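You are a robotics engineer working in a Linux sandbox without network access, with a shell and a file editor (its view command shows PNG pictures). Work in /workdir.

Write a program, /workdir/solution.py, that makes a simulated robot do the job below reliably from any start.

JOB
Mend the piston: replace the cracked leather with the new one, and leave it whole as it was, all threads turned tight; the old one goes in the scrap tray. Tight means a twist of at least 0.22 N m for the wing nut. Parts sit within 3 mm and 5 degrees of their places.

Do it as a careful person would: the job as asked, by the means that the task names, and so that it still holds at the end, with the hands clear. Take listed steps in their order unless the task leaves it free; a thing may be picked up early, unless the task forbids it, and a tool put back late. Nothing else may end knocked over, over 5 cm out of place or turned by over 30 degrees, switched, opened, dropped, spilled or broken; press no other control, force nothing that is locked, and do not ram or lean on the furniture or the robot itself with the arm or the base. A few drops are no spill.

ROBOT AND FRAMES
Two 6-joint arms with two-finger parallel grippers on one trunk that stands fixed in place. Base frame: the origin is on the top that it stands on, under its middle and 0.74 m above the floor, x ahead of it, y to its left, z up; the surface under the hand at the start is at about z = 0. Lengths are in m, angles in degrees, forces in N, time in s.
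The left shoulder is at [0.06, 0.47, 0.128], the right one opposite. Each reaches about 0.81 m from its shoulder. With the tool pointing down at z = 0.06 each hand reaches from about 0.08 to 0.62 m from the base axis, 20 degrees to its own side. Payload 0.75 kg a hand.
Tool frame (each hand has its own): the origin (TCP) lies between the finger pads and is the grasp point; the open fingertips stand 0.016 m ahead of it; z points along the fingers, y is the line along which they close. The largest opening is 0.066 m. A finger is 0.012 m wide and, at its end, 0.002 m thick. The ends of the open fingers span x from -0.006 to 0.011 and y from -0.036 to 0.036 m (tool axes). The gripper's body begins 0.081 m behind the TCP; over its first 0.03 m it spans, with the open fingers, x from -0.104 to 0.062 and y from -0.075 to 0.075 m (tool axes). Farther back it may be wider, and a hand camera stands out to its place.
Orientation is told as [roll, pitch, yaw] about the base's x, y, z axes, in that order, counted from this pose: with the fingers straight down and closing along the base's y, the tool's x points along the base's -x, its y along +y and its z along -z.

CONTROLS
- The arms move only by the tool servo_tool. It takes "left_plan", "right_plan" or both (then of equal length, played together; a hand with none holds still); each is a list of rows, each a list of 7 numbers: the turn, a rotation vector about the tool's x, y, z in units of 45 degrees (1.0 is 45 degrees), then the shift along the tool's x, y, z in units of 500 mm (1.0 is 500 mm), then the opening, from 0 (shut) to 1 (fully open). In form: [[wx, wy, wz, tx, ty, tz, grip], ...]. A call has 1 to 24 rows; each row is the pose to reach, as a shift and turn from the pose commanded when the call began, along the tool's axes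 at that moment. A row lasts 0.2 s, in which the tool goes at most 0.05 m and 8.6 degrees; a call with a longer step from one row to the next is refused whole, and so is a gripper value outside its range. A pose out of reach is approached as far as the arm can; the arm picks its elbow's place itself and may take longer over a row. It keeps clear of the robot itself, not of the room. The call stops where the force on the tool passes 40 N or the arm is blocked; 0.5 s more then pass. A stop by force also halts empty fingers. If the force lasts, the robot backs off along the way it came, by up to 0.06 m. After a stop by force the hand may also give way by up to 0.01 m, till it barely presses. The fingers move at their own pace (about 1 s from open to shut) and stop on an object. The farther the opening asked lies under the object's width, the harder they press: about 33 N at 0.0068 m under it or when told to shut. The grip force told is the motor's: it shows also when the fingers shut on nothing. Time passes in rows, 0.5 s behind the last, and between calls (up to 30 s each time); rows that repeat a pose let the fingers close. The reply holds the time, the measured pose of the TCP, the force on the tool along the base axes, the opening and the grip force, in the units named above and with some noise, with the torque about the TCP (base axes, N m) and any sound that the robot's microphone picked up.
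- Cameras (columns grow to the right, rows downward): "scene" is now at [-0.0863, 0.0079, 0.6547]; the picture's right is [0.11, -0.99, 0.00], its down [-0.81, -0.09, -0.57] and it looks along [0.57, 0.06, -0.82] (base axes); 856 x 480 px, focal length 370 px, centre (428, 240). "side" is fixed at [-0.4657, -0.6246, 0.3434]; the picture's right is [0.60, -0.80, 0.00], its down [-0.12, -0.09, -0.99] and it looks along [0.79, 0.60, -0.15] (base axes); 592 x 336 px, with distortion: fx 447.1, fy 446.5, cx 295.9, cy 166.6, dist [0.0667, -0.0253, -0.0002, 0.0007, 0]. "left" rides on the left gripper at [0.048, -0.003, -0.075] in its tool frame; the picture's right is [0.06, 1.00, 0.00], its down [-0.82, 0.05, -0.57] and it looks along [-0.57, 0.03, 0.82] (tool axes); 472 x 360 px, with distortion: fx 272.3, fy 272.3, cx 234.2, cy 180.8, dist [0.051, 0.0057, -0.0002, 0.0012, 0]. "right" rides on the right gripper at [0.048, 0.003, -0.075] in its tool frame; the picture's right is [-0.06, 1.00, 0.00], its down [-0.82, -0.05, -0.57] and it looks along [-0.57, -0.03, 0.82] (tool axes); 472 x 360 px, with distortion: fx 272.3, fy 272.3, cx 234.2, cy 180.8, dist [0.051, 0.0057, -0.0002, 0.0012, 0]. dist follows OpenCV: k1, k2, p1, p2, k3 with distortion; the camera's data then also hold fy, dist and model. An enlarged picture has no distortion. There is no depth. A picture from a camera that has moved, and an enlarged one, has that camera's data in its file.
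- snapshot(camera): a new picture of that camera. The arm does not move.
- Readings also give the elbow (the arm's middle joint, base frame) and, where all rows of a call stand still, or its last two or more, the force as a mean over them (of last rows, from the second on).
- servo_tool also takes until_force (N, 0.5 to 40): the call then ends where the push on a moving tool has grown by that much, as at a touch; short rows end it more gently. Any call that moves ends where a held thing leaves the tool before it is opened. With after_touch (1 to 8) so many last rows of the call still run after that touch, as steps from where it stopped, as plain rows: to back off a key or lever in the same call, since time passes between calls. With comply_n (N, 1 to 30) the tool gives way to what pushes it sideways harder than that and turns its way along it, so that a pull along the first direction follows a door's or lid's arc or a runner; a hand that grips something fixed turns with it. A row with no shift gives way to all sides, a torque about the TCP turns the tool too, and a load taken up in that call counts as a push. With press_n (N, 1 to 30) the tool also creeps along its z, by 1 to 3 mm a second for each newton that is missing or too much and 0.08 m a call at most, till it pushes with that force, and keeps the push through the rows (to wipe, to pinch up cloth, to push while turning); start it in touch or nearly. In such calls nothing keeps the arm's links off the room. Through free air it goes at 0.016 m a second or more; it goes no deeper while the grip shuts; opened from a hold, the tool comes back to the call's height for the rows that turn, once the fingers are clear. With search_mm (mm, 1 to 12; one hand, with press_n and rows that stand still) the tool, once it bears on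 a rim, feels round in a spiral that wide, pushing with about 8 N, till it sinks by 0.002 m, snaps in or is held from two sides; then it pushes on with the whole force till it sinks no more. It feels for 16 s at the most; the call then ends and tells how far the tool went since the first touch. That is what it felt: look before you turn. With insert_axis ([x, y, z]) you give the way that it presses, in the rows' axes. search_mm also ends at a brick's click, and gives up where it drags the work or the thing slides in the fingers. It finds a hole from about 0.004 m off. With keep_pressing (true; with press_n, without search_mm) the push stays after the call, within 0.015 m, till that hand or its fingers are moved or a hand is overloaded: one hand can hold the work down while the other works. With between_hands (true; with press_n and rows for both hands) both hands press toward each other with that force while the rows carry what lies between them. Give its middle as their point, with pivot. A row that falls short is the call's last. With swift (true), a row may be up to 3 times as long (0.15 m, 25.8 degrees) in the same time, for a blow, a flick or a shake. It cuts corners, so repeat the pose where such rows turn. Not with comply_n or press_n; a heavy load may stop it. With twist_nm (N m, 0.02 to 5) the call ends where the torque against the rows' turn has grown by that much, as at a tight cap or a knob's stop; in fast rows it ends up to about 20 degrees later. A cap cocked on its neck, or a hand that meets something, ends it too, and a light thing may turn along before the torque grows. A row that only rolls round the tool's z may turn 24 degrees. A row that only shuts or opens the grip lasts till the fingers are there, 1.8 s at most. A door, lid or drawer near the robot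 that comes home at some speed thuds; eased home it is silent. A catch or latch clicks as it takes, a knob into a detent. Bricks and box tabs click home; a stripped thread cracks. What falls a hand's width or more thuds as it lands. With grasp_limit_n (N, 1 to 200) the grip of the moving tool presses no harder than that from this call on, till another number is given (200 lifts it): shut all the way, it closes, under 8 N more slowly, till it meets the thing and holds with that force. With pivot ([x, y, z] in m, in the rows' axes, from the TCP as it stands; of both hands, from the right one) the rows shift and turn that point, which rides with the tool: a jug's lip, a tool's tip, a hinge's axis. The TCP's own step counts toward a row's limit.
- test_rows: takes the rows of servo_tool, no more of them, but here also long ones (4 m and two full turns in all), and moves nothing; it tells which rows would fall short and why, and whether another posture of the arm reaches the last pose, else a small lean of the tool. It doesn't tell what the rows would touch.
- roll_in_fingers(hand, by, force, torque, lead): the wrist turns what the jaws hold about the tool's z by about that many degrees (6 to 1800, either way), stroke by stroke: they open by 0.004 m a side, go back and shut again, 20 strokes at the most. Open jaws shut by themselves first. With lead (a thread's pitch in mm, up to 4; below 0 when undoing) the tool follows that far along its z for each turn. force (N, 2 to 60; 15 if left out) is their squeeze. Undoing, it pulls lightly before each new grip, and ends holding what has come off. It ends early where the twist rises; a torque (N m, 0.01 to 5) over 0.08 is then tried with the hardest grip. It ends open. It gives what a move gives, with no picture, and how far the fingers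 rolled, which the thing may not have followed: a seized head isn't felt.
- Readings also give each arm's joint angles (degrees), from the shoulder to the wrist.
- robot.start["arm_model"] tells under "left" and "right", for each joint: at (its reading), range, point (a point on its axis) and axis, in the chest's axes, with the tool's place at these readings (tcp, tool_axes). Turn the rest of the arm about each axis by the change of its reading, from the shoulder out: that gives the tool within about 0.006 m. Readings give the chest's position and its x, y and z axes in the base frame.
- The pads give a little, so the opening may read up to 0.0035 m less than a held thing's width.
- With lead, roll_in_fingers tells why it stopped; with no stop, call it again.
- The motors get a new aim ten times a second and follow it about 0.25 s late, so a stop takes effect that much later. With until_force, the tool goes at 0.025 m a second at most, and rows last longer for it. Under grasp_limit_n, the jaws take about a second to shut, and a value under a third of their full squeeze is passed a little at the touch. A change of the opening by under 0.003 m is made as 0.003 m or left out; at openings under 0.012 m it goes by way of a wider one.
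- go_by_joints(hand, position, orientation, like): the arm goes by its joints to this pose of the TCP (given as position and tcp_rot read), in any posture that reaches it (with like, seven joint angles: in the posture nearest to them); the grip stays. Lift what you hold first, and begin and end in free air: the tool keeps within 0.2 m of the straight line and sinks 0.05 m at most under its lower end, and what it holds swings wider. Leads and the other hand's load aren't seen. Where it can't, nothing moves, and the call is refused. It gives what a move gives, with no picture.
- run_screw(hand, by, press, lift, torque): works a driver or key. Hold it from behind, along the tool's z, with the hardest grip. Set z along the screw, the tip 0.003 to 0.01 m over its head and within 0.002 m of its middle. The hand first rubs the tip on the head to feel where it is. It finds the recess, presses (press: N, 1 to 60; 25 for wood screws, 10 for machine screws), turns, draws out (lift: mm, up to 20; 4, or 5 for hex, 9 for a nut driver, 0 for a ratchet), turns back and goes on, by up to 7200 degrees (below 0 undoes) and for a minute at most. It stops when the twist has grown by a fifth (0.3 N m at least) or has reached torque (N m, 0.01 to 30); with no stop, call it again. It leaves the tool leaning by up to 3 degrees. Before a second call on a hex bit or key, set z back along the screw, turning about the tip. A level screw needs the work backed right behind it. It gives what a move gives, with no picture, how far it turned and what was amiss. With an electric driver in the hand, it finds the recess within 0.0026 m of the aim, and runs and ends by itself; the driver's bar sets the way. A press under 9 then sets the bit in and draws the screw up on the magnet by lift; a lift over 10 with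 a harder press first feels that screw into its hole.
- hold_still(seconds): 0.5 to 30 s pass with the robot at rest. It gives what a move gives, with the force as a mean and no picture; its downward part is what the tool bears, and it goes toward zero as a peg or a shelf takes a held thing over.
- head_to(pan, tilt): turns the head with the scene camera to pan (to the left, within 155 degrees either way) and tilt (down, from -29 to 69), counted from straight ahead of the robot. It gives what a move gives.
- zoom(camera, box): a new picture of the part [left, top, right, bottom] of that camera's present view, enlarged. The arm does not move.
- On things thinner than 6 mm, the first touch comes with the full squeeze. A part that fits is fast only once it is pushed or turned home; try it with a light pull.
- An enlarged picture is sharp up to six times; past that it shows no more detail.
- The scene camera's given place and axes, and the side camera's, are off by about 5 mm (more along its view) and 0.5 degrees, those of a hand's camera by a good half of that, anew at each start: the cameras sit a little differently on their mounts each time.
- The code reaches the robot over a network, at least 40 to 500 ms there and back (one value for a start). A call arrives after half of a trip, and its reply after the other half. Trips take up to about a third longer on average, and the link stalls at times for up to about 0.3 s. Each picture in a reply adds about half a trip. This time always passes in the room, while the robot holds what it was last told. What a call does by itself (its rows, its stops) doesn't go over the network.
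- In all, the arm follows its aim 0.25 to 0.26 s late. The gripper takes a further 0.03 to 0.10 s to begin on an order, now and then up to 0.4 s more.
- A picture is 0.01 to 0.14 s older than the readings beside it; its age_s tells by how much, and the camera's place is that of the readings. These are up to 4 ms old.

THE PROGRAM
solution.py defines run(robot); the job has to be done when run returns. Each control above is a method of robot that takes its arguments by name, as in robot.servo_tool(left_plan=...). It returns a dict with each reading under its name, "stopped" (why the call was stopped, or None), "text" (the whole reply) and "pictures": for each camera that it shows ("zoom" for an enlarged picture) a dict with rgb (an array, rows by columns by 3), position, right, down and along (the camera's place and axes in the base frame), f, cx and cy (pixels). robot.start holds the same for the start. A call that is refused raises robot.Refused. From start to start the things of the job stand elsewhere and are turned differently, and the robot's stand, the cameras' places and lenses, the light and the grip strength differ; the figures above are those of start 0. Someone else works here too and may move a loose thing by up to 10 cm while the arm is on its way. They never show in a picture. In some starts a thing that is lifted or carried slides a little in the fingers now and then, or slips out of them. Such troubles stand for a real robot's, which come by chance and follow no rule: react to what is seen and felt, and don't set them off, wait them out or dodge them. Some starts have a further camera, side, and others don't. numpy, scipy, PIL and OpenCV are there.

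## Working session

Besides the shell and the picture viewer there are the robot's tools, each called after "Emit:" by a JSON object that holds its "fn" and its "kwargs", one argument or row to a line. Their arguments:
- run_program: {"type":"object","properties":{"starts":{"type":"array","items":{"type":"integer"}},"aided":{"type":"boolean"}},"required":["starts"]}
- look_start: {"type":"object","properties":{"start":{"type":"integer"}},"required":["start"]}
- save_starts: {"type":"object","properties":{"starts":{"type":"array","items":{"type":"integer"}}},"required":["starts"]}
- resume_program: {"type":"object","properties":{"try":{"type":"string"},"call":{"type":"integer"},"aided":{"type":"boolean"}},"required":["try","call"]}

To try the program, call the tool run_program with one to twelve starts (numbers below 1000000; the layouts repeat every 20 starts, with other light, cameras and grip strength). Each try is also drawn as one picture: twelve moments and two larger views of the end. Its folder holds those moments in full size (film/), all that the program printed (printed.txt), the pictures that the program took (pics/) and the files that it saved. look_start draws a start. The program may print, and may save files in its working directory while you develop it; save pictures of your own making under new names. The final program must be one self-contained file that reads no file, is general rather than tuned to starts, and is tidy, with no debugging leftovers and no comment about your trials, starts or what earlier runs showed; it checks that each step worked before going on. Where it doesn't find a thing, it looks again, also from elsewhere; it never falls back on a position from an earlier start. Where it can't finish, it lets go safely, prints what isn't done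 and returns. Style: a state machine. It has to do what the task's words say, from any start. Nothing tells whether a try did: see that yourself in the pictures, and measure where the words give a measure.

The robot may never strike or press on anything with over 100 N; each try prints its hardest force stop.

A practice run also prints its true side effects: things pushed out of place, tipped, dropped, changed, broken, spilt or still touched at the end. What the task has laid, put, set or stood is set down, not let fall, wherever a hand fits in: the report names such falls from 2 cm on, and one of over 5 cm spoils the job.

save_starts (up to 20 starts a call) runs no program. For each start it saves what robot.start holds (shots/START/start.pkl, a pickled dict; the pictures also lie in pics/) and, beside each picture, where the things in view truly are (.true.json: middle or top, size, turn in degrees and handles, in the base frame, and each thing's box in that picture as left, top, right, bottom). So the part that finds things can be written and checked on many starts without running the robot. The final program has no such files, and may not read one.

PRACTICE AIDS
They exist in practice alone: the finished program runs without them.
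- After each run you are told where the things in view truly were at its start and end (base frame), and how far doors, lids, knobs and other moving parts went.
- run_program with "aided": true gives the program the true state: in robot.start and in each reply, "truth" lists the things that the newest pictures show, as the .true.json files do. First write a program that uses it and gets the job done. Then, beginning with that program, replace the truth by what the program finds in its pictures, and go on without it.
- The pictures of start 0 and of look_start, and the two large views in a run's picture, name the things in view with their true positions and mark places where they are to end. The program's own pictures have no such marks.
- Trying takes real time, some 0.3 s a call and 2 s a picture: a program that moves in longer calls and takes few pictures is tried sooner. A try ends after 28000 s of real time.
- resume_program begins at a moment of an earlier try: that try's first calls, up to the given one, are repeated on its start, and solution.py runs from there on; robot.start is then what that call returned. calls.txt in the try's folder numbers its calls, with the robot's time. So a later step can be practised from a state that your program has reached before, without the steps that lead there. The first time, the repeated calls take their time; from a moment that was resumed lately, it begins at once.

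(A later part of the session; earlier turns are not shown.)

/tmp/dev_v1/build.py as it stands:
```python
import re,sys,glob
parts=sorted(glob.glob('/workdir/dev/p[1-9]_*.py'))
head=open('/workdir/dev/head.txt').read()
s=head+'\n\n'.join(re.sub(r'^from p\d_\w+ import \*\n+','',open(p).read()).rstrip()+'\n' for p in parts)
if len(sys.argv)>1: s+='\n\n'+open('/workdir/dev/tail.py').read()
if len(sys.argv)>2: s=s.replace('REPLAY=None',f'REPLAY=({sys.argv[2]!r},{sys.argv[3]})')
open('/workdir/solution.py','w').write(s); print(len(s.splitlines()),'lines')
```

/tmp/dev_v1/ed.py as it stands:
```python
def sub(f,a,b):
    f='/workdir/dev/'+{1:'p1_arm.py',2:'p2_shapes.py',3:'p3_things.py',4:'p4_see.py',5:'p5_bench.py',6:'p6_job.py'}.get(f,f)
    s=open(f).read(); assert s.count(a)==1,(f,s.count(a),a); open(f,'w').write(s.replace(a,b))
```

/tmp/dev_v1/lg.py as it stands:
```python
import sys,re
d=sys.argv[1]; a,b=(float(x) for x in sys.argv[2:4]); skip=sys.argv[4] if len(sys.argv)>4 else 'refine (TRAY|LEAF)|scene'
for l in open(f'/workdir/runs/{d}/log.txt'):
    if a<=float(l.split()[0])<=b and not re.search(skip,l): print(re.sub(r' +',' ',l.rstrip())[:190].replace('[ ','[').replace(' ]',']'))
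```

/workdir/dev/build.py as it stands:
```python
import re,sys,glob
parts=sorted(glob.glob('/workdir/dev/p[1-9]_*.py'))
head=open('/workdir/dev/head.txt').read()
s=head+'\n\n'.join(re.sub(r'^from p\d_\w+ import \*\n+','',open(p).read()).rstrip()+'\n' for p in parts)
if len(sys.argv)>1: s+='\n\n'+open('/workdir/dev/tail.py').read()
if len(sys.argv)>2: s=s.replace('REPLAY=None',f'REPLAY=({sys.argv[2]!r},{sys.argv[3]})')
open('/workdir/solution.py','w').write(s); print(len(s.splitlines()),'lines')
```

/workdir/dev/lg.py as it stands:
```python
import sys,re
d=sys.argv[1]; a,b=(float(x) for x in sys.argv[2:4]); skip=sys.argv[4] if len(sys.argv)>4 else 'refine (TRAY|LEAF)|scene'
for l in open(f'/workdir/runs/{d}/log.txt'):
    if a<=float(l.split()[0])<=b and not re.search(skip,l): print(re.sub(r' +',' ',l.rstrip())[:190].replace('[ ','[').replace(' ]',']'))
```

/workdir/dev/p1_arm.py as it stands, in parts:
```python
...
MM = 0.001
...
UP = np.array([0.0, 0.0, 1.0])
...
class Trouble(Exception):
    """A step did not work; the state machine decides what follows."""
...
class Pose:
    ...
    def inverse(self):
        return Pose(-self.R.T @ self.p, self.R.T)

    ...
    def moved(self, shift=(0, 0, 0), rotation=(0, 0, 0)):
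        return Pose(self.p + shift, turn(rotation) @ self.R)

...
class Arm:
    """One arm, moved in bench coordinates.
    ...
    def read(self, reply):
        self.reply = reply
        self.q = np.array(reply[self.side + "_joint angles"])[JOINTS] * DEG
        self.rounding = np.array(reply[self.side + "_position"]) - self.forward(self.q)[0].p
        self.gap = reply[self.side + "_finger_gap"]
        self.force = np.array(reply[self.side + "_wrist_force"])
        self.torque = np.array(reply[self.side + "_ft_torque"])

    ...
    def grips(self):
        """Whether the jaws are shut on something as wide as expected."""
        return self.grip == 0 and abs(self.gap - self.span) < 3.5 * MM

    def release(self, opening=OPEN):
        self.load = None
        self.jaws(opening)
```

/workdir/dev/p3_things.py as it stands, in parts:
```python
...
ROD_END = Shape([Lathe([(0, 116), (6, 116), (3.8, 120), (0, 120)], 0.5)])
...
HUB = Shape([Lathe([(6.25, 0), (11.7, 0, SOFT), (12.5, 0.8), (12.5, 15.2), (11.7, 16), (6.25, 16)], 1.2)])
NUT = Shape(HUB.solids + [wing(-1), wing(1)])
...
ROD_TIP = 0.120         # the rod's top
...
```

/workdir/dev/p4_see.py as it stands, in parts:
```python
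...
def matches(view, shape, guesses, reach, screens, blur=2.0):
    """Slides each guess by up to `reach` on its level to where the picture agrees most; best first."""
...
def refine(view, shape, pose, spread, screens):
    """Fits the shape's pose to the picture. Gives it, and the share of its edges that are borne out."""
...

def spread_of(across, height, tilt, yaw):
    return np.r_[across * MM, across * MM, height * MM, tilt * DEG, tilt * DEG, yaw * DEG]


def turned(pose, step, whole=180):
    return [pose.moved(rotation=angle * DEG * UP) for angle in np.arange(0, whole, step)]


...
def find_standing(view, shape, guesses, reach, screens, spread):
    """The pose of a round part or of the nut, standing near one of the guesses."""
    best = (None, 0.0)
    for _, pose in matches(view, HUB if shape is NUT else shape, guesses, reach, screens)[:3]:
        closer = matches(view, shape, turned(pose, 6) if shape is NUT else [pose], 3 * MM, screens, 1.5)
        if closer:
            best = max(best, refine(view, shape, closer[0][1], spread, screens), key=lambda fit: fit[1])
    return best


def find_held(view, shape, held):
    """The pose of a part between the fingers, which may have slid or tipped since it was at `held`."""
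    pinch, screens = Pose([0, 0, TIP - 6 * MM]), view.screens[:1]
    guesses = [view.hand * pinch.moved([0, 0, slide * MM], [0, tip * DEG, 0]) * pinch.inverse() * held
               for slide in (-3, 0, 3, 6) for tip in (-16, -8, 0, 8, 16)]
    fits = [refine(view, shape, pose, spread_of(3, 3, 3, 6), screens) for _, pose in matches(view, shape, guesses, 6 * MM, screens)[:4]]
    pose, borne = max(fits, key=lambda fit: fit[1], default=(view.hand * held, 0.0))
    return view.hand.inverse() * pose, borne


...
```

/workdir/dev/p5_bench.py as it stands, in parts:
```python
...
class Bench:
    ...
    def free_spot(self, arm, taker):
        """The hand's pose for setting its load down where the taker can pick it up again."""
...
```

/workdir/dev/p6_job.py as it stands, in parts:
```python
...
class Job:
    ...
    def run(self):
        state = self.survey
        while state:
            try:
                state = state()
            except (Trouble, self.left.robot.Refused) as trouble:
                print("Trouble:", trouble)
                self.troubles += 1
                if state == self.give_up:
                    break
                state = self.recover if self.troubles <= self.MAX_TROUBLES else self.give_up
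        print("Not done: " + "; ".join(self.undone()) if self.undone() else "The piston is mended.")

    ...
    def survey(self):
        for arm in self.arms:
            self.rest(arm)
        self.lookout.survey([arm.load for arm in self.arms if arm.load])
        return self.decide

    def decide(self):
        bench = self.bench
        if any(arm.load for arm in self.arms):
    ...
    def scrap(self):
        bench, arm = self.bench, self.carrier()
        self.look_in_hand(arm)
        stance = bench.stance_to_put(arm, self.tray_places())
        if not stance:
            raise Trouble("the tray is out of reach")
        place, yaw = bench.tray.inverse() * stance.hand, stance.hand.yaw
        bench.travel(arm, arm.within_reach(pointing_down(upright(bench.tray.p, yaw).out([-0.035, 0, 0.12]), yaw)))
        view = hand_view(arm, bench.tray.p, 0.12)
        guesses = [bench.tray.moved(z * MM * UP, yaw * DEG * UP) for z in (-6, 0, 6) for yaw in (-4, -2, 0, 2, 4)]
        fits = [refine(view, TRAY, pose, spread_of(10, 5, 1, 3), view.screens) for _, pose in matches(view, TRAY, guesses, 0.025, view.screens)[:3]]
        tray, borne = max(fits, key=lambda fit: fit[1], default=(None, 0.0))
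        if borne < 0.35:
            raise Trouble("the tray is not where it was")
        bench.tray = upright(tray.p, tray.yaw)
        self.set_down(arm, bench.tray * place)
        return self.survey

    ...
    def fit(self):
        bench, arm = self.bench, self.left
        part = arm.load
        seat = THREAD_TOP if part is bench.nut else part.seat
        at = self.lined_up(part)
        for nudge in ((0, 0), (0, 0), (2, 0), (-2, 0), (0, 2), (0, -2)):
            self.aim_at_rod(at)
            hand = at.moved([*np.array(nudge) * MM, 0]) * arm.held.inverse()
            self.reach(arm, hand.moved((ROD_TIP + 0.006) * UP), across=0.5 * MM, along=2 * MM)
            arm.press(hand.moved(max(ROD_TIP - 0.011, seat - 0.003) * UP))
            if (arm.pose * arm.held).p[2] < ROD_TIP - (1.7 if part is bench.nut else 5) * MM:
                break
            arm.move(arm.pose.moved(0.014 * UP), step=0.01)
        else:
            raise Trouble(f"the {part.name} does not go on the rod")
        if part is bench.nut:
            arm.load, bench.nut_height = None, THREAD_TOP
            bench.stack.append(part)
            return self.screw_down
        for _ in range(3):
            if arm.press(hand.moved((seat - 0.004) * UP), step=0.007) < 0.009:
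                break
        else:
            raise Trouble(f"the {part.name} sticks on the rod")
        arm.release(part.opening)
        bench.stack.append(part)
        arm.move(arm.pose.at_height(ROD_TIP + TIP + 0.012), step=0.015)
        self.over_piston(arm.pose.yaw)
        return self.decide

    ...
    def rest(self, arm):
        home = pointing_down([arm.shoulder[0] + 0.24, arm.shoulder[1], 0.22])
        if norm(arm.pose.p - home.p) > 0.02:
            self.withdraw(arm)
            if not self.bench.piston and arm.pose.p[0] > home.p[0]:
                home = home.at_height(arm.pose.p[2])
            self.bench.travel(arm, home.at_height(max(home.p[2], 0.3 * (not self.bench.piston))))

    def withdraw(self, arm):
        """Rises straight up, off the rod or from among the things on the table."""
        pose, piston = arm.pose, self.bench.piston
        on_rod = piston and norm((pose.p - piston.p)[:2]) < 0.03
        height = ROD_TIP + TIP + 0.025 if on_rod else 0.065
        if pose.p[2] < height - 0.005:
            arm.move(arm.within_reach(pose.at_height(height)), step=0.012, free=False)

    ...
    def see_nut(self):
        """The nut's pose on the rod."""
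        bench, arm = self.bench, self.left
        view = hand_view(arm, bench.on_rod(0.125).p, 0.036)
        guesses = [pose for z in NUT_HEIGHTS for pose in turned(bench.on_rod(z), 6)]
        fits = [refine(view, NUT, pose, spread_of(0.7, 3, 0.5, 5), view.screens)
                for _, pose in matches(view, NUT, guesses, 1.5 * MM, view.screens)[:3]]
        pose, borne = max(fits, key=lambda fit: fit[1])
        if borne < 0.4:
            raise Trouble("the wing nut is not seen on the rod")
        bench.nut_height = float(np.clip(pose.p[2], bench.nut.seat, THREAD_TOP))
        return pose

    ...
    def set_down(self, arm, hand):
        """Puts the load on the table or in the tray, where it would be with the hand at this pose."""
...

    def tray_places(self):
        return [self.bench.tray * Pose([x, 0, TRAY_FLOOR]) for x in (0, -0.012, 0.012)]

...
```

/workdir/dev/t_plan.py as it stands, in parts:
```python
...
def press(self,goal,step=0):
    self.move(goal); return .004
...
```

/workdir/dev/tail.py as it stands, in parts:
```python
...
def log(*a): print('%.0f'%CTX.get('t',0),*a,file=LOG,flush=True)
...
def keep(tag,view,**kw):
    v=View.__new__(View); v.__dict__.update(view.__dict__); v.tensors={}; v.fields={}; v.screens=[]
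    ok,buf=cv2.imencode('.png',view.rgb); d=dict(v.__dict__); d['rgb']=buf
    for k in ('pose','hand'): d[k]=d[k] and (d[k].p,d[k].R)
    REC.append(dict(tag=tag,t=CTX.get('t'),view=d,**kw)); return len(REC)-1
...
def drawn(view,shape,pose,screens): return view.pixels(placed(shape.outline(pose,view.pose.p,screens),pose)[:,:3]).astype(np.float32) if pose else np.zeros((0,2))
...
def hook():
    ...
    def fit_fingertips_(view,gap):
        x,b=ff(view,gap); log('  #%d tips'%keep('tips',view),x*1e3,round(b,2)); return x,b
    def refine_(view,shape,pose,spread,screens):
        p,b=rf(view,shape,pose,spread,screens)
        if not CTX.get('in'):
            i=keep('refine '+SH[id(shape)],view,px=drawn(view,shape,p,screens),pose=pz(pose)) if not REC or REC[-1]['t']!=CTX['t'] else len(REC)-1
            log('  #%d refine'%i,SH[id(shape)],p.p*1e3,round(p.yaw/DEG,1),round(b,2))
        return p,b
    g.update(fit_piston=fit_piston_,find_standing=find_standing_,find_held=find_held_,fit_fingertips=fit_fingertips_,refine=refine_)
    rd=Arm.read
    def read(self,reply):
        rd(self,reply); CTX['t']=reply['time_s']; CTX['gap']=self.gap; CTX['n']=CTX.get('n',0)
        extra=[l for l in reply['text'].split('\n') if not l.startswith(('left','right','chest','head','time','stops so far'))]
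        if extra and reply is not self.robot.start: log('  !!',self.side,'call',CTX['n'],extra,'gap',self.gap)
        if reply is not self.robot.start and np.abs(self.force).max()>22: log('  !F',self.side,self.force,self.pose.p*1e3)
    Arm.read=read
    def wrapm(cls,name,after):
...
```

```bash
cd /workdir/dev; python3 - <<'E'
from ed import sub
sub(6,'''            except (Trouble, self.left.robot.Refused) as trouble:
                print("Trouble:", trouble)
                self.troubles += 1
                if state == self.give_up:
                    break
''','''            except Exception as trouble:
                print("Trouble:", trouble)
                self.troubles += 1
''')
sub(6,'''        for arm in self.arms:
            self.withdraw(arm)
            if arm.load and arm.grips():
                self.set_down(arm, self.bench.free_spot(arm, arm))
            arm.release()
            self.rest(arm)
''','''        """Sets down what is held and takes the hands away. Each step is tried even if the one before failed."""
        for arm in self.arms:
            for step in (self.withdraw, self.put_aside, self.lower, Arm.release, self.rest):
                try:
                    step(arm)
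                except Exception as trouble:
                    print("Trouble:", trouble)
''')
sub(6,'''    def tray_places(self):''','''    def put_aside(self, arm):
        if arm.load and arm.grips():
            self.set_down(arm, self.bench.free_spot(arm, arm))

    def lower(self, arm):
        """Takes the load straight down until something bears it."""
        while arm.load and arm.grips() and arm.pose.p[2] > 0.01:
            if arm.press(arm.pose.moved(-0.008 * UP)) > 0.004:
                break

    def tray_places(self):''')
sub(6,'''arm.press(hand.moved(max(ROD_TIP - 0.011, seat - 0.003) * UP))''','''arm.press(hand.moved(max(ROD_TIP - 0.011, seat - 0.002) * UP), step=0.003)''')
sub(6,'''        pose, borne = max(fits, key=lambda fit: fit[1])
        if borne < 0.4:
            raise Trouble("the wing nut is not seen''','''        pose, borne = best_fit(fits)
        if borne < 0.4:
            raise Trouble("the wing nut is not seen''')
sub(6,'''max(fits, key=lambda fit: fit[1], default=(None, 0.0))''','''best_fit(fits)''')
sub(4,'''def spread_of(''','''def best_fit(fits):
    return max(fits, key=lambda fit: fit[1], default=(None, 0.0))


def spread_of(''')
sub(4,'''    pose, borne = max(fits, key=lambda fit: fit[1], default=(view.hand * held, 0.0))
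    return view.hand.inverse() * pose, borne''','''    pose, borne = best_fit(fits)
    return view.hand.inverse() * pose if pose else held, borne''')
sub(4,'''    best = (None, 0.0)
    for _, pose in matches(view, HUB if shape is NUT else shape, guesses, reach, screens)[:3]:
        closer = matches(view, shape, turned(pose, 6) if shape is NUT else [pose], 3 * MM, screens, 1.5)
        if closer:
            best = max(best, refine(view, shape, closer[0][1], spread, screens), key=lambda fit: fit[1])
    return best''','''    return best_fit(refine(view, shape, closer, spread, screens)
                    for _, pose in matches(view, HUB if shape is NUT else shape, guesses, reach, screens)[:3]
                    for _, closer in matches(view, shape, turned(pose, 6) if shape is NUT else [pose], 3 * MM, screens, 1.5)[:1])''')
sub('/workdir/dev/tail.py'.split('/')[-1],'''    g.update(fit_piston''','''    mt=matches
    def matches_(view,shape,*a,**k):
        r=mt(view,shape,*a,**k)
        if shape is ROD_END: log('  #%d rodend'%keep('rodend',view,px=drawn(view,shape,r[0][1],view.screens) if r else []),r and (r[0][1].p-a[0][0].p)*1e3,round(r[0][0],2) if r else 0)
        return r
    g['matches']=matches_
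    g.update(fit_piston''')
E
sed -i 's/|tips)/|tips|rodend)/' summ.py; python3 build.py d
```

```text
1655 lines
```

Emit:
{"fn": "run_program", "kwargs": {
  "starts": [20,21,22,23,24,25,26,27,28,29,30,31]
}}

```text
start 20: the program ran to its end; ended at 720 s after 434 calls; force stops 0; side effects: none; picture: runs/017_start20/film.png
truly, at the start (base frame, m): new leather middle [0.258, 0.278, 0.009], turned 70.0 degrees; brass spreader middle [0.27, 0.05, 0.079], turned -90.0 degrees; iron valve weight middle [0.27, 0.05, 0.099], turned -90.0 degrees; wing nut middle [0.27, 0.05, 0.12], turned -90.0 degrees; cracked leather middle [0.27, 0.05, 0.071], turned -90.0 degrees; scrap tray top [0.255, -0.112, 0.004], turned -103.0 degrees; scrap tray middle [0.255, -0.112, 0.013], turned -103.0 degrees; piston leaflet middle [0.566, -0.022, 0.133], turned -99.0 degrees
truly, at the end (base frame, m): new leather middle [0.269, 0.05, 0.071], turned 108.0 degrees; brass spreader middle [0.27, 0.049, 0.079], turned -99.0 degrees; iron valve weight middle [0.269, 0.05, 0.099], turned -79.0 degrees; wing nut middle [0.27, 0.05, 0.12], turned -14.0 degrees; cracked leather middle [0.257, -0.108, 0.013], turned 142.0 degrees; scrap tray top [0.255, -0.112, 0.004], turned -103.0 degrees; scrap tray middle [0.255, -0.112, 0.013], turned -103.0 degrees
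Trouble: the wing nut has left the left hand
Trouble: the cracked leather has left the left hand
The piston is mended.

start 21: the program ran to its end; ended at 886 s after 509 calls; force stops 0; side effects: none; picture: runs/017_start21/film.png
truly, at the start (base frame, m): new leather middle [0.367, 0.173, 0.009], turned 31.0 degrees; brass spreader middle [0.32, 0.05, 0.079], turned -90.0 degrees; iron valve weight middle [0.32, 0.05, 0.099], turned -90.0 degrees; wing nut middle [0.32, 0.05, 0.12], turned -90.0 degrees; cracked leather middle [0.32, 0.05, 0.071], turned -90.0 degrees; scrap tray top [0.455, -0.225, 0.004], turned -91.0 degrees; scrap tray middle [0.455, -0.225, 0.013], turned -91.0 degrees; piston leaflet middle [0.654, 0.119, 0.133], turned -106.0 degrees
truly, at the end (base frame, m): new leather middle [0.321, 0.049, 0.071], turned 102.0 degrees; brass spreader middle [0.321, 0.05, 0.079], turned -86.0 degrees; iron valve weight middle [0.32, 0.051, 0.099], turned 29.0 degrees; wing nut middle [0.32, 0.05, 0.12], turned 170.0 degrees; cracked leather middle [0.459, -0.223, 0.013], turned 117.0 degrees; scrap tray top [0.456, -0.225, 0.004], turned -91.0 degrees; scrap tray middle [0.456, -0.225, 0.013], turned -91.0 degrees
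Trouble: the wing nut has left the left hand
Trouble: the weight has left the left hand
The piston is mended.

start 22: the program ran to its end; ended at 712 s after 372 calls; force stops 0; side effects: none; picture: runs/017_start22/film.png
truly, at the start (base frame, m): new leather middle [0.219, 0.227, 0.009], turned 127.0 degrees; brass spreader middle [0.32, 0.1, 0.079], turned -90.0 degrees; iron valve weight middle [0.32, 0.1, 0.099], turned -90.0 degrees; wing nut middle [0.32, 0.1, 0.12], turned -90.0 degrees; cracked leather middle [0.32, 0.1, 0.071], turned -90.0 degrees; scrap tray top [0.377, -0.099, 0.004], turned -101.0 degrees; scrap tray middle [0.377, -0.099, 0.013], turned -101.0 degrees; piston leaflet middle [0.653, 0.001, 0.133], turned -76.0 degrees
truly, at the end (base frame, m): new leather middle [0.32, 0.099, 0.071], turned -167.0 degrees; brass spreader middle [0.32, 0.1, 0.079], turned -84.0 degrees; iron valve weight middle [0.32, 0.099, 0.099], turned -85.0 degrees; wing nut middle [0.32, 0.1, 0.12], turned -3.0 degrees; cracked leather middle [0.376, -0.095, 0.013], turned 121.0 degrees; scrap tray top [0.377, -0.099, 0.004], turned -101.0 degrees; scrap tray middle [0.377, -0.099, 0.013], turned -101.0 degrees
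The piston is mended.

start 23: the program ran to its end; ended at 830 s after 395 calls; force stops 0; side effects: none; picture: runs/017_start23/film.png
truly, at the start (base frame, m): new leather middle [0.301, 0.217, 0.009], turned -128.0 degrees; brass spreader middle [0.32, 0.05, 0.079], turned -90.0 degrees; iron valve weight middle [0.32, 0.05, 0.099], turned -90.0 degrees; wing nut middle [0.32, 0.05, 0.12], turned -90.0 degrees; cracked leather middle [0.32, 0.05, 0.071], turned -90.0 degrees; scrap tray top [0.264, -0.163, 0.004], turned -89.0 degrees; scrap tray middle [0.264, -0.163, 0.013], turned -89.0 degrees; piston leaflet middle [0.528, 0.11, 0.133], turned -86.0 degrees
truly, at the end (base frame, m): new leather middle [0.32, 0.049, 0.071], turned -83.0 degrees; brass spreader middle [0.32, 0.049, 0.079], turned -92.0 degrees; iron valve weight middle [0.321, 0.049, 0.099], turned -90.0 degrees; wing nut middle [0.32, 0.05, 0.12], turned -9.0 degrees; cracked leather middle [0.264, -0.163, 0.013], turned 89.0 degrees; scrap tray top [0.264, -0.163, 0.004], turned -89.0 degrees; scrap tray middle [0.264, -0.163, 0.013], turned -89.0 degrees; piston leaflet middle [0.528, 0.11, 0.133], turned -86.0 degrees
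Trouble: the new leather is not where it was
The piston is mended.

start 24: the program ran to its end; ended at 707 s after 416 calls; force stops 0; side effects: none; picture: runs/017_start24/film.png
truly, at the start (base frame, m): new leather middle [0.224, 0.243, 0.009], turned 37.0 degrees; brass spreader middle [0.27, 0.0, 0.079], turned -90.0 degrees; iron valve weight middle [0.27, 0.0, 0.099], turned -90.0 degrees; wing nut middle [0.27, 0.0, 0.12], turned -90.0 degrees; cracked leather middle [0.27, 0.0, 0.071], turned -90.0 degrees; scrap tray top [0.295, -0.211, 0.004], turned -59.0 degrees; scrap tray middle [0.295, -0.211, 0.013], turned -59.0 degrees; piston leaflet middle [0.602, -0.012, 0.133], turned -87.0 degrees
truly, at the end (base frame, m): new leather middle [0.271, 0.0, 0.071], turned 89.0 degrees; brass spreader middle [0.27, -0.001, 0.079], turned -93.0 degrees; iron valve weight middle [0.27, 0.001, 0.099], turned -44.0 degrees; wing nut middle [0.27, 0.0, 0.12], turned 165.0 degrees; cracked leather middle [0.294, -0.208, 0.013], turned -143.0 degrees; scrap tray top [0.295, -0.211, 0.004], turned -59.0 degrees; scrap tray middle [0.295, -0.211, 0.013], turned -59.0 degrees
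Trouble: the weight is not where it was
The piston is mended.

start 25: the program ran to its end; ended at 776 s after 420 calls; force stops 0; side effects: none; picture: runs/017_start25/film.png
truly, at the start (base frame, m): new leather middle [0.407, 0.064, 0.009], turned 50.0 degrees; brass spreader middle [0.32, 0.0, 0.079], turned -90.0 degrees; iron valve weight middle [0.32, 0.0, 0.099], turned -90.0 degrees; wing nut middle [0.32, 0.0, 0.12], turned -90.0 degrees; cracked leather middle [0.32, 0.0, 0.071], turned -90.0 degrees; scrap tray top [0.417, -0.264, 0.004], turned -79.0 degrees; scrap tray middle [0.417, -0.264, 0.013], turned -79.0 degrees; piston leaflet middle [0.628, 0.121, 0.133], turned -100.0 degrees
truly, at the end (base frame, m): new leather middle [0.32, -0.001, 0.071], turned 54.0 degrees; brass spreader middle [0.32, -0.001, 0.079], turned -90.0 degrees; iron valve weight middle [0.32, -0.001, 0.099], turned -119.0 degrees; wing nut middle [0.32, 0.0, 0.12], turned -10.0 degrees; cracked leather middle [0.42, -0.265, 0.013], turned 130.0 degrees; scrap tray top [0.417, -0.264, 0.004], turned -79.0 degrees; scrap tray middle [0.417, -0.264, 0.013], turned -79.0 degrees
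The piston is mended.

start 26: the program ran to its end; ended at 742 s after 402 calls; force stops 0; side effects: none; picture: runs/017_start26/film.png
truly, at the start (base frame, m): new leather middle [0.116, 0.306, 0.009], turned 133.0 degrees; brass spreader middle [0.17, 0.15, 0.079], turned -90.0 degrees; iron valve weight middle [0.17, 0.15, 0.099], turned -90.0 degrees; wing nut middle [0.17, 0.15, 0.12], turned -90.0 degrees; cracked leather middle [0.17, 0.15, 0.071], turned -90.0 degrees; scrap tray top [0.164, -0.12, 0.004], turned -116.0 degrees; piston leaflet middle [0.444, 0.212, 0.133], turned -87.0 degrees
truly, at the end (base frame, m): new leather middle [0.171, 0.15, 0.071], turned -159.0 degrees; brass spreader middle [0.171, 0.149, 0.079], turned -81.0 degrees; iron valve weight middle [0.17, 0.15, 0.099], turned -81.0 degrees; wing nut middle [0.17, 0.15, 0.12], turned -2.0 degrees; cracked leather middle [0.165, -0.117, 0.013], turned 45.0 degrees; scrap tray top [0.164, -0.12, 0.004], turned -116.0 degrees; piston leaflet middle [0.444, 0.212, 0.133], turned -87.0 degrees; scrap tray middle [0.164, -0.12, 0.013], turned -116.0 degrees
Trouble: the wing nut has left the left hand
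Trouble: the wing nut has left the left hand
The piston is mended.

start 27: the program ran to its end; ended at 723 s after 376 calls; force stops 0; side effects: none; picture: runs/017_start27/film.png
truly, at the start (base frame, m): new leather middle [0.203, 0.2, 0.009], turned 34.0 degrees; brass spreader middle [0.22, 0.0, 0.079], turned -90.0 degrees; iron valve weight middle [0.22, 0.0, 0.099], turned -90.0 degrees; wing nut middle [0.22, 0.0, 0.12], turned -90.0 degrees; cracked leather middle [0.22, 0.0, 0.071], turned -90.0 degrees; scrap tray top [0.232, -0.163, 0.004], turned -100.0 degrees; piston leaflet middle [0.489, 0.084, 0.133], turned -82.0 degrees; scrap tray middle [0.232, -0.163, 0.013], turned -100.0 degrees
truly, at the end (base frame, m): new leather middle [0.221, -0.001, 0.071], turned 85.0 degrees; brass spreader middle [0.219, 0.0, 0.079], turned -83.0 degrees; iron valve weight middle [0.22, -0.001, 0.099], turned -9.0 degrees; wing nut middle [0.22, 0.0, 0.12], turned -4.0 degrees; cracked leather middle [0.234, -0.16, 0.013], turned 138.0 degrees; scrap tray top [0.232, -0.163, 0.004], turned -100.0 degrees; scrap tray middle [0.232, -0.163, 0.013], turned -100.0 degrees; piston leaflet middle [0.489, 0.084, 0.133], turned -82.0 degrees
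The piston is mended.

start 28: the program ran to its end; ended at 693 s after 363 calls; force stops 0; side effects: none; picture: runs/017_start28/film.png
truly, at the start (base frame, m): new leather middle [0.243, 0.327, 0.009], turned 32.0 degrees; brass spreader middle [0.27, 0.15, 0.079], turned -90.0 degrees; iron valve weight middle [0.27, 0.15, 0.099], turned -90.0 degrees; wing nut middle [0.27, 0.15, 0.12], turned -90.0 degrees; cracked leather middle [0.27, 0.15, 0.071], turned -90.0 degrees; scrap tray top [0.222, -0.161, 0.004], turned -51.0 degrees
truly, at the end (base frame, m): new leather middle [0.271, 0.15, 0.071], turned 83.0 degrees; brass spreader middle [0.271, 0.15, 0.079], turned -79.0 degrees; iron valve weight middle [0.271, 0.15, 0.099], turned -69.0 degrees; wing nut middle [0.27, 0.15, 0.12], turned -3.0 degrees; cracked leather middle [0.22, -0.162, 0.013], turned 162.0 degrees; scrap tray top [0.222, -0.161, 0.004], turned -51.0 degrees; scrap tray middle [0.222, -0.161, 0.013], turned -51.0 degrees
The piston is mended.

start 29: the program ran to its end; ended at 658 s after 391 calls; force stops 1, the hardest at 40 N; side effects: none; picture: runs/017_start29/film.png
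truly, at the start (base frame, m): new leather middle [0.379, 0.025, 0.009], turned 1.0 degrees; brass spreader middle [0.27, 0.0, 0.079], turned -90.0 degrees; iron valve weight middle [0.27, 0.0, 0.099], turned -90.0 degrees; wing nut middle [0.27, 0.0, 0.12], turned -90.0 degrees; cracked leather middle [0.27, 0.0, 0.071], turned -90.0 degrees; scrap tray top [0.339, -0.283, 0.004], turned -105.0 degrees; scrap tray middle [0.339, -0.283, 0.013], turned -105.0 degrees; piston leaflet middle [0.567, 0.114, 0.133], turned -80.0 degrees
truly, at the end (base frame, m): new leather middle [0.27, 0.0, 0.071], turned -23.0 degrees; brass spreader middle [0.269, 0.0, 0.079], turned -100.0 degrees; iron valve weight middle [0.27, 0.0, 0.099], turned -80.0 degrees; wing nut middle [0.27, 0.0, 0.12], turned -14.0 degrees; cracked leather middle [0.339, -0.283, 0.013], turned -94.0 degrees; scrap tray top [0.339, -0.283, 0.004], turned -105.0 degrees; scrap tray middle [0.339, -0.283, 0.013], turned -105.0 degrees
The piston is mended.

start 30: the program ran to its end; ended at 725 s after 398 calls; force stops 0; side effects: none; picture: runs/017_start30/film.png
truly, at the start (base frame, m): new leather middle [0.244, 0.221, 0.009], turned 107.0 degrees; brass spreader middle [0.27, 0.1, 0.079], turned -90.0 degrees; iron valve weight middle [0.27, 0.1, 0.099], turned -90.0 degrees; wing nut middle [0.27, 0.1, 0.12], turned -90.0 degrees; cracked leather middle [0.27, 0.1, 0.071], turned -90.0 degrees; scrap tray top [0.237, -0.2, 0.004], turned -118.0 degrees; scrap tray middle [0.237, -0.2, 0.013], turned -118.0 degrees; piston leaflet middle [0.551, 0.136, 0.133], turned -80.0 degrees
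truly, at the end (base frame, m): new leather middle [0.271, 0.099, 0.071], turned 43.0 degrees; brass spreader middle [0.27, 0.099, 0.079], turned -89.0 degrees; iron valve weight middle [0.27, 0.099, 0.099], turned -79.0 degrees; wing nut middle [0.27, 0.1, 0.12], turned 8.0 degrees; cracked leather middle [0.239, -0.199, 0.013], turned 124.0 degrees; scrap tray top [0.237, -0.2, 0.004], turned -118.0 degrees; scrap tray middle [0.237, -0.2, 0.013], turned -118.0 degrees; piston leaflet middle [0.551, 0.136, 0.133], turned -80.0 degrees
Trouble: the weight has left the left hand
The piston is mended.

start 31: the program ran to its end; ended at 890 s after 409 calls; force stops 0; side effects: none; picture: runs/017_start31/film.png
truly, at the start (base frame, m): new leather middle [0.436, 0.249, 0.009], turned 50.0 degrees; brass spreader middle [0.32, 0.05, 0.079], turned -90.0 degrees; iron valve weight middle [0.32, 0.05, 0.099], turned -90.0 degrees; wing nut middle [0.32, 0.05, 0.12], turned -90.0 degrees; cracked leather middle [0.32, 0.05, 0.071], turned -90.0 degrees; scrap tray top [0.267, -0.154, 0.004], turned -99.0 degrees; scrap tray middle [0.267, -0.154, 0.013], turned -99.0 degrees; piston leaflet middle [0.642, -0.031, 0.133], turned -76.0 degrees
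truly, at the end (base frame, m): new leather middle [0.319, 0.05, 0.071], turned 80.0 degrees; brass spreader middle [0.319, 0.05, 0.079], turned -89.0 degrees; iron valve weight middle [0.32, 0.049, 0.099], turned -33.0 degrees; wing nut middle [0.32, 0.05, 0.12], turned 8.0 degrees; cracked leather middle [0.268, -0.154, 0.013], turned 137.0 degrees; scrap tray top [0.267, -0.154, 0.004], turned -99.0 degrees; scrap tray middle [0.267, -0.154, 0.013], turned -99.0 degrees
Trouble: the wing nut has left the left hand
The piston is mended.
```

```bash
cd /workdir/dev; python3 summ.py 017; grep -B6 -A4 "passed its" ../runs/017_start29/log.txt | tr -s ' ' | cut -c1-170; ls ../runs/017_start29/film
```

```text
017/20 LEAF:0.61#47 inC:0.51#46 rode:0.53#57 | uns 2 F 0 stop [] Tz [0.61, 0.61] ['the wing nut has left the le', 'the cracked leather has left']
017/21 P:0.58#62 inN:0.49#18 rode:0#56 | uns 7 F 0 stop ['214'] Tz [0.6, 0.58] ['the wing nut has left the le', 'the weight has left the left']
017/22 rode:0.57#43 | uns 1 F 0 stop [] Tz [0.63, 0.57] 
017/23 hC:0.09#39 | uns 0 F 0 stop [] Tz [0.69, 0.64] ['the new leather is not where']
017/24 hW:0.2#51 inN:0.51#10 rode:0.43#43 | uns 2 F 0 stop [] Tz [0.68, 0.6] ['the weight is not where it w']
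017/25 P:0.6#20 inC:0.47#41 rode:0.52#43 | uns 1 F 0 stop [] Tz [0.73, 0.6] 
017/26 P:0.6#62 inC:0.61#42 rode:0.49#43 | uns 0 F 0 stop [] Tz [0.64, 0.55] ['the wing nut has left the le', 'the wing nut has left the le']
017/27 LEAF:0.61#33 inC:0.61#23 rode:0.47#43 | uns 0 F 0 stop [] Tz [0.7, 0.64] 
017/28 rode:0.51#43 | uns 0 F 0 stop [] Tz [0.67, 0.56] 
017/29 rode:0.55#43 | uns 1 F 0 stop ['512'] Tz [0.61, 0.59] 
017/30 inC:0.53#32 rode:0.52#43 | uns 1 F 0 stop [] Tz [0.68, 0.56] ['the weight has left the left']
017/31 LEAF:0.56#40 inC:0.52#48 rode:0.28#50 | uns 3 F 0 stop [] Tz [0.62, 0.56] ['the wing nut has left the le']
493 shut left [269. 151.4 18.6] yaw -29 lean 0.1 q6 26 0.0232
495 #59 held NUT [-1.5 0. 19.4] d [-0.7 0. -0.3] [ 0.1 -0.1 -0.2] 0.75
495 FIT call 296 ['wing nut', None] 3 cpu 31
500 #60 held NUT [-1.6 0. 19.7] d [-0.1 0. 0.3] [ 0.2 0. -0.1] 0.75
500 #61 rodend [0.2 0.1 0. ] 0.78
511 unsettled left [ 0.7 -0.3 0.3] [-0.3 0.2] [1. 1.]
512 !! left call 307 ['stopped in row 4 (left hand): the force on the tool passed its limit at 40 N (the readings are from after the stop); the commanded pose is now the 
513 press left [270.8 2. 116.4] left 2.3 F [ 4.9 -12.1 3.5]
513 SCREW_DOWN call 308 [None, None] 4 cpu 32
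515 roll -180 [273.6 2.5 135.5] q6 -88.9 Tz 0.06 0.0232
525 shut left [270. 1.3 135.3] yaw 25 lean 0.1 q6 89 0.0232
00_0s.png
01_33s.png
02_56s.png
03_91s.png
04_131s.png
05_164s.png
06_236s.png
07_294s.png
08_385s.png
09_532s.png
10_591s.png
11_658s.png
```

View /workdir/runs/017_start21/film.png

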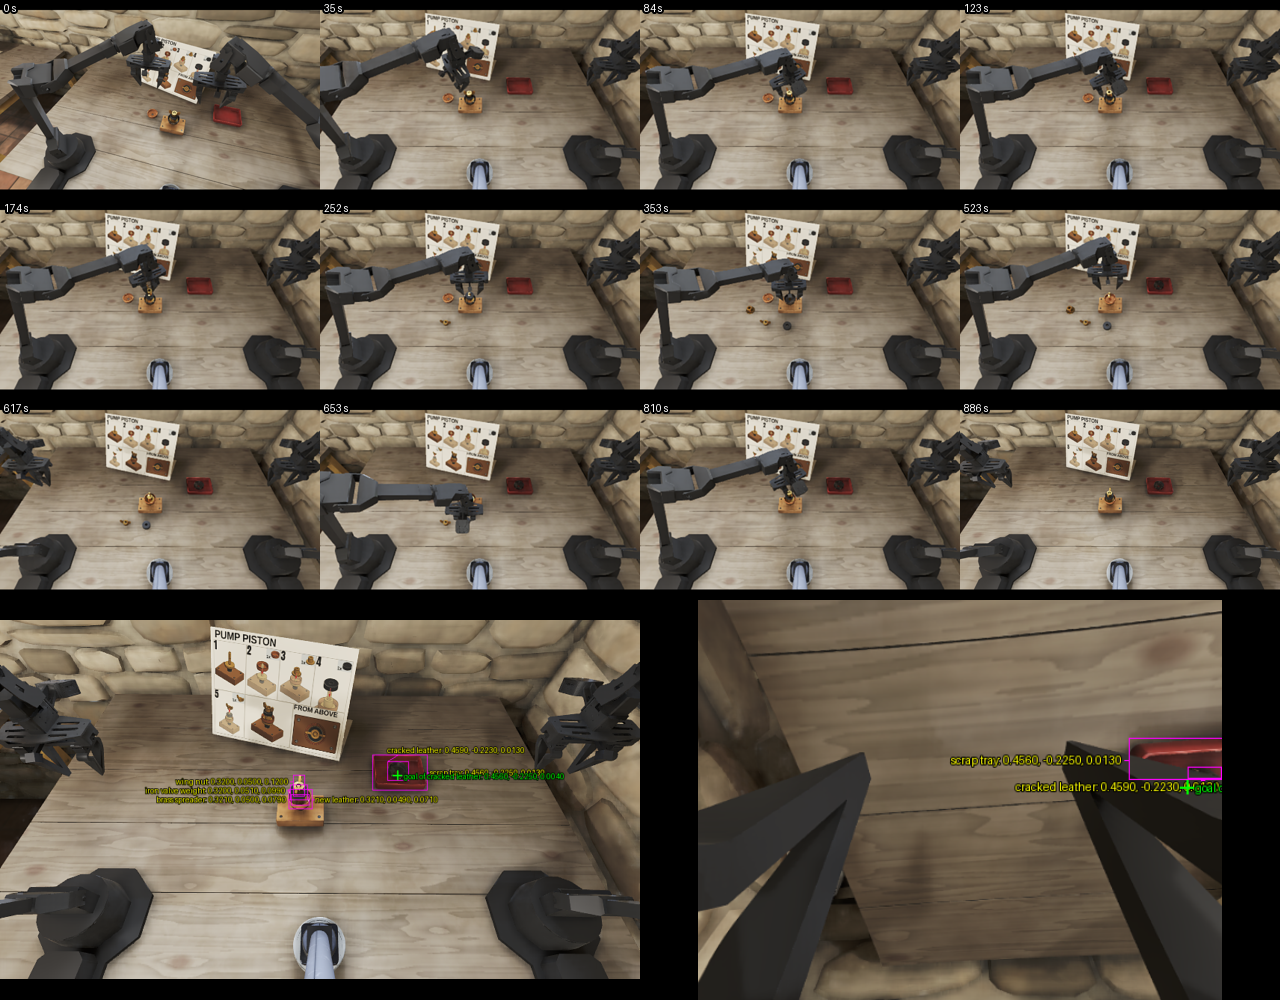

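```bash
cd /workdir/dev; cat > t_phase.py <<'E'
import glob,re,sys,numpy as np
for d in sorted(sum([glob.glob(f'/workdir/runs/{a}*') for a in sys.argv[1:]],[])):
    L=open(d+'/log.txt').read().split('\n')
    s=[i for i,l in enumerate(L) if 'SCREW_DOWN' in l]
    if not s: continue
    up=[l for l in L[:s[0]] if ' roll ' in l]; upang=0; q=None
    for l in L[:s[0]]:
        if 'PARK' in l: break
        m=re.search(r'shut left.*q6 (-?\d+)',l)
        if m: q=float(m[1])
        m=re.search(r' roll .*q6 (-?[\d.]+)',l)
        if m: upang+=float(m[1])-q
    first=re.search(r'refine NUT \[.*?\] (-?[\d.]+)','\n'.join(L))
    tot=0; q=None; yaw0=None; n=0
    for l in L[s[-1]:]:
        m=re.search(r'shut left.*yaw (-?\d+).*q6 (-?\d+)',l)
        if m: q=float(m[2]); yaw0=yaw0 if yaw0 is not None else float(m[1])
        m=re.search(r' roll (-?\d+) .*q6 (-?[\d.]+)',l)
        if m: tot+=-float(m[1]) if q is None else q-float(m[2]); n+=1
        if 'PULL' in l: break
    z=[re.search(r'\[(.*?)\] (-?[\d.]+)',l) for l in L[s[-1]:] if 'refine NUT' in l]
    print(d.split('/')[-1],'start yaw',first[1],'up %.0f'%upang,'| hand yaw',yaw0,'strokes',n,'angle %.0f'%tot,'z2',z[0][1].split()[2],'final yaw %.0f'%((float(z[-1][2])+90)%180-90),'z',z[-1][1].split()[2])
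E
python3 t_phase.py 016 017; cat ../runs/017_start21/printed.txt
```

```text
016_start10 start yaw 0.1 up 2270 | hand yaw 30.0 strokes 13 angle 2168 z2 115.3 final yaw -84 z 106.5
016_start12 start yaw 0.3 up 2266 | hand yaw 25.0 strokes 13 angle 2170 z2 114.2 final yaw -83 z 105.8
016_start13 start yaw 0.2 up 2273 | hand yaw 33.0 strokes 13 angle 2187 z2 114. final yaw 79 z 105.8
016_start14 start yaw 0.5 up 2266 | hand yaw 27.0 strokes 13 angle 2166 z2 114.6 final yaw -88 z 106.3
016_start15 start yaw 0.0 up 2278 | hand yaw 41.0 strokes 13 angle 2165 z2 114.5 final yaw -74 z 106.6
016_start16 start yaw -0.3 up 2263 | hand yaw 22.0 strokes 13 angle 2324 z2 115.8 final yaw -72 z 106.6
016_start17 start yaw 0.1 up 2262 | hand yaw 23.0 strokes 13 angle 2168 z2 114.4 final yaw -86 z 106.2
016_start18 start yaw -0.2 up 2259 | hand yaw 20.0 strokes 13 angle 2186 z2 114.5 final yaw 77 z 106.5
016_start19 start yaw -0.1 up 2278 | hand yaw 36.0 strokes 13 angle 2171 z2 115. final yaw -66 z 105.6
016_start5 start yaw -0.0 up 2269 | hand yaw 31.0 strokes 13 angle 2182 z2 114.6 final yaw 82 z 106.4
016_start6 start yaw 0.2 up 2254 | hand yaw 19.0 strokes 13 angle 2188 z2 115.1 final yaw 71 z 106.6
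017_start20 start yaw -0.3 up 2270 | hand yaw 31.0 strokes 13 angle 2183 z2 114.4 final yaw 75 z 104.7
017_start21 start yaw -0.3 up 2323 | hand yaw 30.0 strokes 13 angle 2186 z2 116. final yaw 83 z 107.9
017_start22 start yaw -0.1 up 2272 | hand yaw 32.0 strokes 13 angle 2183 z2 114.1 final yaw 87 z 105.2
017_start23 start yaw 0.0 up 2270 | hand yaw 31.0 strokes 13 angle 2181 z2 114. final yaw 81 z 105.9
017_start24 start yaw 0.1 up 2444 | hand yaw 24.0 strokes 13 angle 2182 z2 114.8 final yaw 75 z 106.1
017_start25 start yaw -0.3 up 2269 | hand yaw 30.0 strokes 13 angle 2180 z2 114.7 final yaw 82 z 106.2
017_start26 start yaw 0.3 up 2254 | hand yaw 17.0 strokes 13 angle 2171 z2 115. final yaw 89 z 106.6
017_start27 start yaw 0.5 up 2255 | hand yaw 19.0 strokes 13 angle 2170 z2 114.4 final yaw 66 z 105.7
017_start28 start yaw -0.1 up 2274 | hand yaw 36.0 strokes 13 angle 2183 z2 114.7 final yaw 87 z 106.8
017_start29 start yaw 0.4 up 2261 | hand yaw 25.0 strokes 13 angle 2187 z2 114.4 final yaw 76 z 106.2
017_start30 start yaw 0.1 up 2267 | hand yaw 30.0 strokes 13 angle 2169 z2 114.8 final yaw -82 z 106.8
017_start31 start yaw 0.6 up 2268 | hand yaw 33.0 strokes 13 angle 2167 z2 114.3 final yaw -82 z 105.5
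Trouble: the wing nut has left the left hand
Trouble: the weight has left the left hand
The piston is mended.
```

```bash
cd /workdir/dev; python3 lg.py 017_start21 160 262 | cut -c1-150;  python3 lg.py 017_start21 490 680 | cut -c1-150
```

```text
160 roll 180 [323.8 49.8 135.9] q6 88.9 Tz -0.04 0.0232
169 shut left [325.2 50.7 136.] yaw -149 lean 0.4 q6 -89 0.0232
172 roll 179 [323.6 49.3 136.7] q6 89.0 Tz -0.02 0.0232
174 press left [324. 48.7 143.1] left 0.4 F [-3.6 5. -3.7]
177 !! left call 94 ['stopped in row 7 (left hand): the held thing left the tool; the commanded pose is now the measured one'] gap 0.0
177 TROUBLE Trouble('the wing nut has left the left hand') call 94 ['unscrew:1150', 'lift_off:1484', 'move:288', 'follow:266']
177 RECOVER call 94 ['wing nut', None] 3 cpu 14
178 shut left [323.5 50.3 155.4] yaw 29 lean 0.7 q6 89 0.0
181 SURVEY call 97 [None, None] 3 cpu 14
187 #9 piston [-0.5 -0.1 0.6] [0.2 -0.1 -0.] 798 0.76
187 #10 piston [-0.6 -0.1 0.8] [0.2 -0.1 -0.1] 948 0.66
187 #11 piston [-0.5 -0.1 0.6] [0.2 -0.2 -0.] 940 0.67
187 #12 piston [-0.7 -0.1 0.8] [0.2 -0.1 -0.] 936 0.68
187 #13 piston [-0.9 -0.2 1.1] [0.2 -0.1 -0.1] 944 0.8
187 UNSCREW call 104 [None, None] 4 cpu 19
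201 #15 piston [-0. 0.1 0.2] [0. 0. -0.1] 855 0.69
201 #15 refine NUT [325. 49.7 115.9] 120.2 0.83
201 #15 refine NUT [325. 49.6 115.8] 120.2 0.82
201 #15 refine NUT [325. 49.6 115.7] 120.2 0.82
213 shut left [324.6 50.6 133.7] yaw -150 lean 0.2 q6 -90 0.023
214 !! left call 115 ['stopped in row 6 (left hand): the arm was blocked; the commanded pose is now the measured one'] gap 0.0232
214 roll 180 [323.9 49.4 134.] q6 -34.5 Tz -0.11 0.0232
217 press left [325.4 50. 141.] left 0.7 F [-2.5 3.8 -3.7]
219 #16 held NUT [-0.2 -0.1 17.8] d [-0.1 -0.1 -1.7] [0.1 -1.4 0.6] 0.5
219 PARK call 119 ['wing nut', None] 3 cpu 21
219 #17 held NUT [0.1 -0.1 17.8] d [0.2 0. -0.1] [-0.2 0.7 0.6] 0.51
225 #18 held NUT [-0.2 -0.1 17.8] d [-0.3 0. 0.] [-0.1 -0.7 -2.3] 0.49
235 unsettled left [-1.1 -0.9 -0.3] [0.4 -0.8] [1. 0.9]
239 press left [225.2 165.2 0.4] left 4.4 F [-0.8 2.7 -2.1]
242 TAKE_OFF call 133 [None, None] 3 cpu 21
248 #19 piston [0.1 0. -0.4] [0. -0. 0.] 774 0.84
490 shut left [372.2 173.2 22.6] yaw -60 lean 0.5 q6 -15 0.055
492 #48 held CUP [0.4 0. 23.6] d [-0.2 0. 0.5] [-0.3 -0.1 -0.] 0.82
492 FIT call 277 ['new leather', None] 0 cpu 32
496 #49 held CUP [1.4 0. 26.5] d [0.9 -0. 2.9] [0.5 3.4 1.7] 0.81
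496 #50 rodend [-0.3 0.5 0.] 0.75
509 unsettled left [0.4 -0.7 1.1] [0.1 -0.4] [1.3 1.5]
512 press left [324.2 50.4 107.5] left -0.7 F [6.2 -12. 2.3]
516 press left [325.1 49. 62.3] left 4.2 F [-2.7 2.8 -2.2]
522 #51 piston [-0.1 -0.1 0.1] [0.3 0.7 0.1] 575 0.74
522 FETCH call 295 [None, None] 1 cpu 33
529 #52 stand SPREADER hand [300.8 258.3 -1.2] [-1.4 1.4 -1.5] -45 0.86
536 #53 stand SPREADER hand [300.1 257.7 -0.8] [-0.7 -0.6 0.4] -45 0.86
543 shut left [300.1 257.6 30.3] yaw -45 lean 0.1 q6 -2 0.0255
545 #54 held SPREADER [0.2 0.2 31.2] d [0.2 0.2 0.] [-0.4 -0.8 -0.] 0.87
545 FIT call 309 ['spreader', None] 1 cpu 34
550 #55 held SPREADER [0.1 0.2 31.3] d [-0.1 0. 0.1] [-0.1 0. -0.1] 0.82
550 #56 rodend [] 0
563 unsettled left [0.9 0.9 0.7] [-0.1 0.1] [1.1 1.1]
566 press left [324.4 50.1 108.5] left -0.5 F [0. -0.4 -1.8]
570 press left [324. 49.9 64.8] left 2.8 F [1.1 -6. 2.2]
578 #57 piston [0.3 -0. -0.3] [-0. -0.2 0.] 885 0.81
578 FETCH call 328 [None, None] 2 cpu 34
587 #58 stand WEIGHT hand [209.9 60.4 0.5] [-2.7 -0.9 0.9] -91 0.93
594 #59 stand WEIGHT hand [209.7 60.4 0.7] [-0.2 -0. 0.1] -91 0.92
604 shut left [209.4 59.5 20.4] yaw -166 lean 0.1 q6 -94 0.0393
606 #60 held WEIGHT [-1.3 0.1 20.] d [-1.7 0.1 0.3] [-0.7 0.1 -0.] 0.85
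606 FIT call 345 ['weight', None] 2 cpu 35
609 !! left call 346 ['stopped in row 7 (left hand): the held thing left the tool; the commanded pose is now the measured one'] gap 0.0
609 TROUBLE Trouble('the weight has left the left hand') call 346 ['fit:1215', 'aim_at_rod:1454', 'travel:970', 'move:288', 'follow:266']
609 RECOVER call 346 ['weight', None] 2 cpu 35
610 shut left [235.1 57.3 121.] yaw -133 lean 0.1 q6 -64 0.0
611 SURVEY call 348 [None, None] 2 cpu 35
619 #61 piston [-1.5 -0.2 1.9] [0.7 0.4 0.2] 788 0.81
619 #62 piston [-1.5 -0.1 1.7] [0.7 0.5 0.2] 798 0.58
619 FETCH call 358 [None, None] 2 cpu 41
636 #66 stand WEIGHT hand [213.6 64.7 0.6] [-2.3 -0.9 0.7] 0 0.94
639 #67 stand WEIGHT hand [213.4 64.7 0.8] [-0.3 0. 0.2] 0 0.88
651 shut left [213.8 65.6 20.3] yaw -180 lean 0.2 q6 -109 0.0382
653 #68 held WEIGHT [-2.3 -0. 20.1] d [-1.9 -0. 0.6] [-0.9 0.4 0.1] 0.86
653 FIT call 374 ['weight', None] 2 cpu 42
662 #69 held WEIGHT [-2.3 -0.1 20.2] d [0.1 -0. 0.1] [0.2 0.2 -0.1] 0.83
662 #70 rodend [-1.2 1.2 0.] 0.78
674 press left [324.7 49.9 109.3] left 0.3 F [3.2 -4.2 -0.3]
677 press left [324.8 50.2 92.1] left 3.5 F [-3.9 7.5 -5.9]
```

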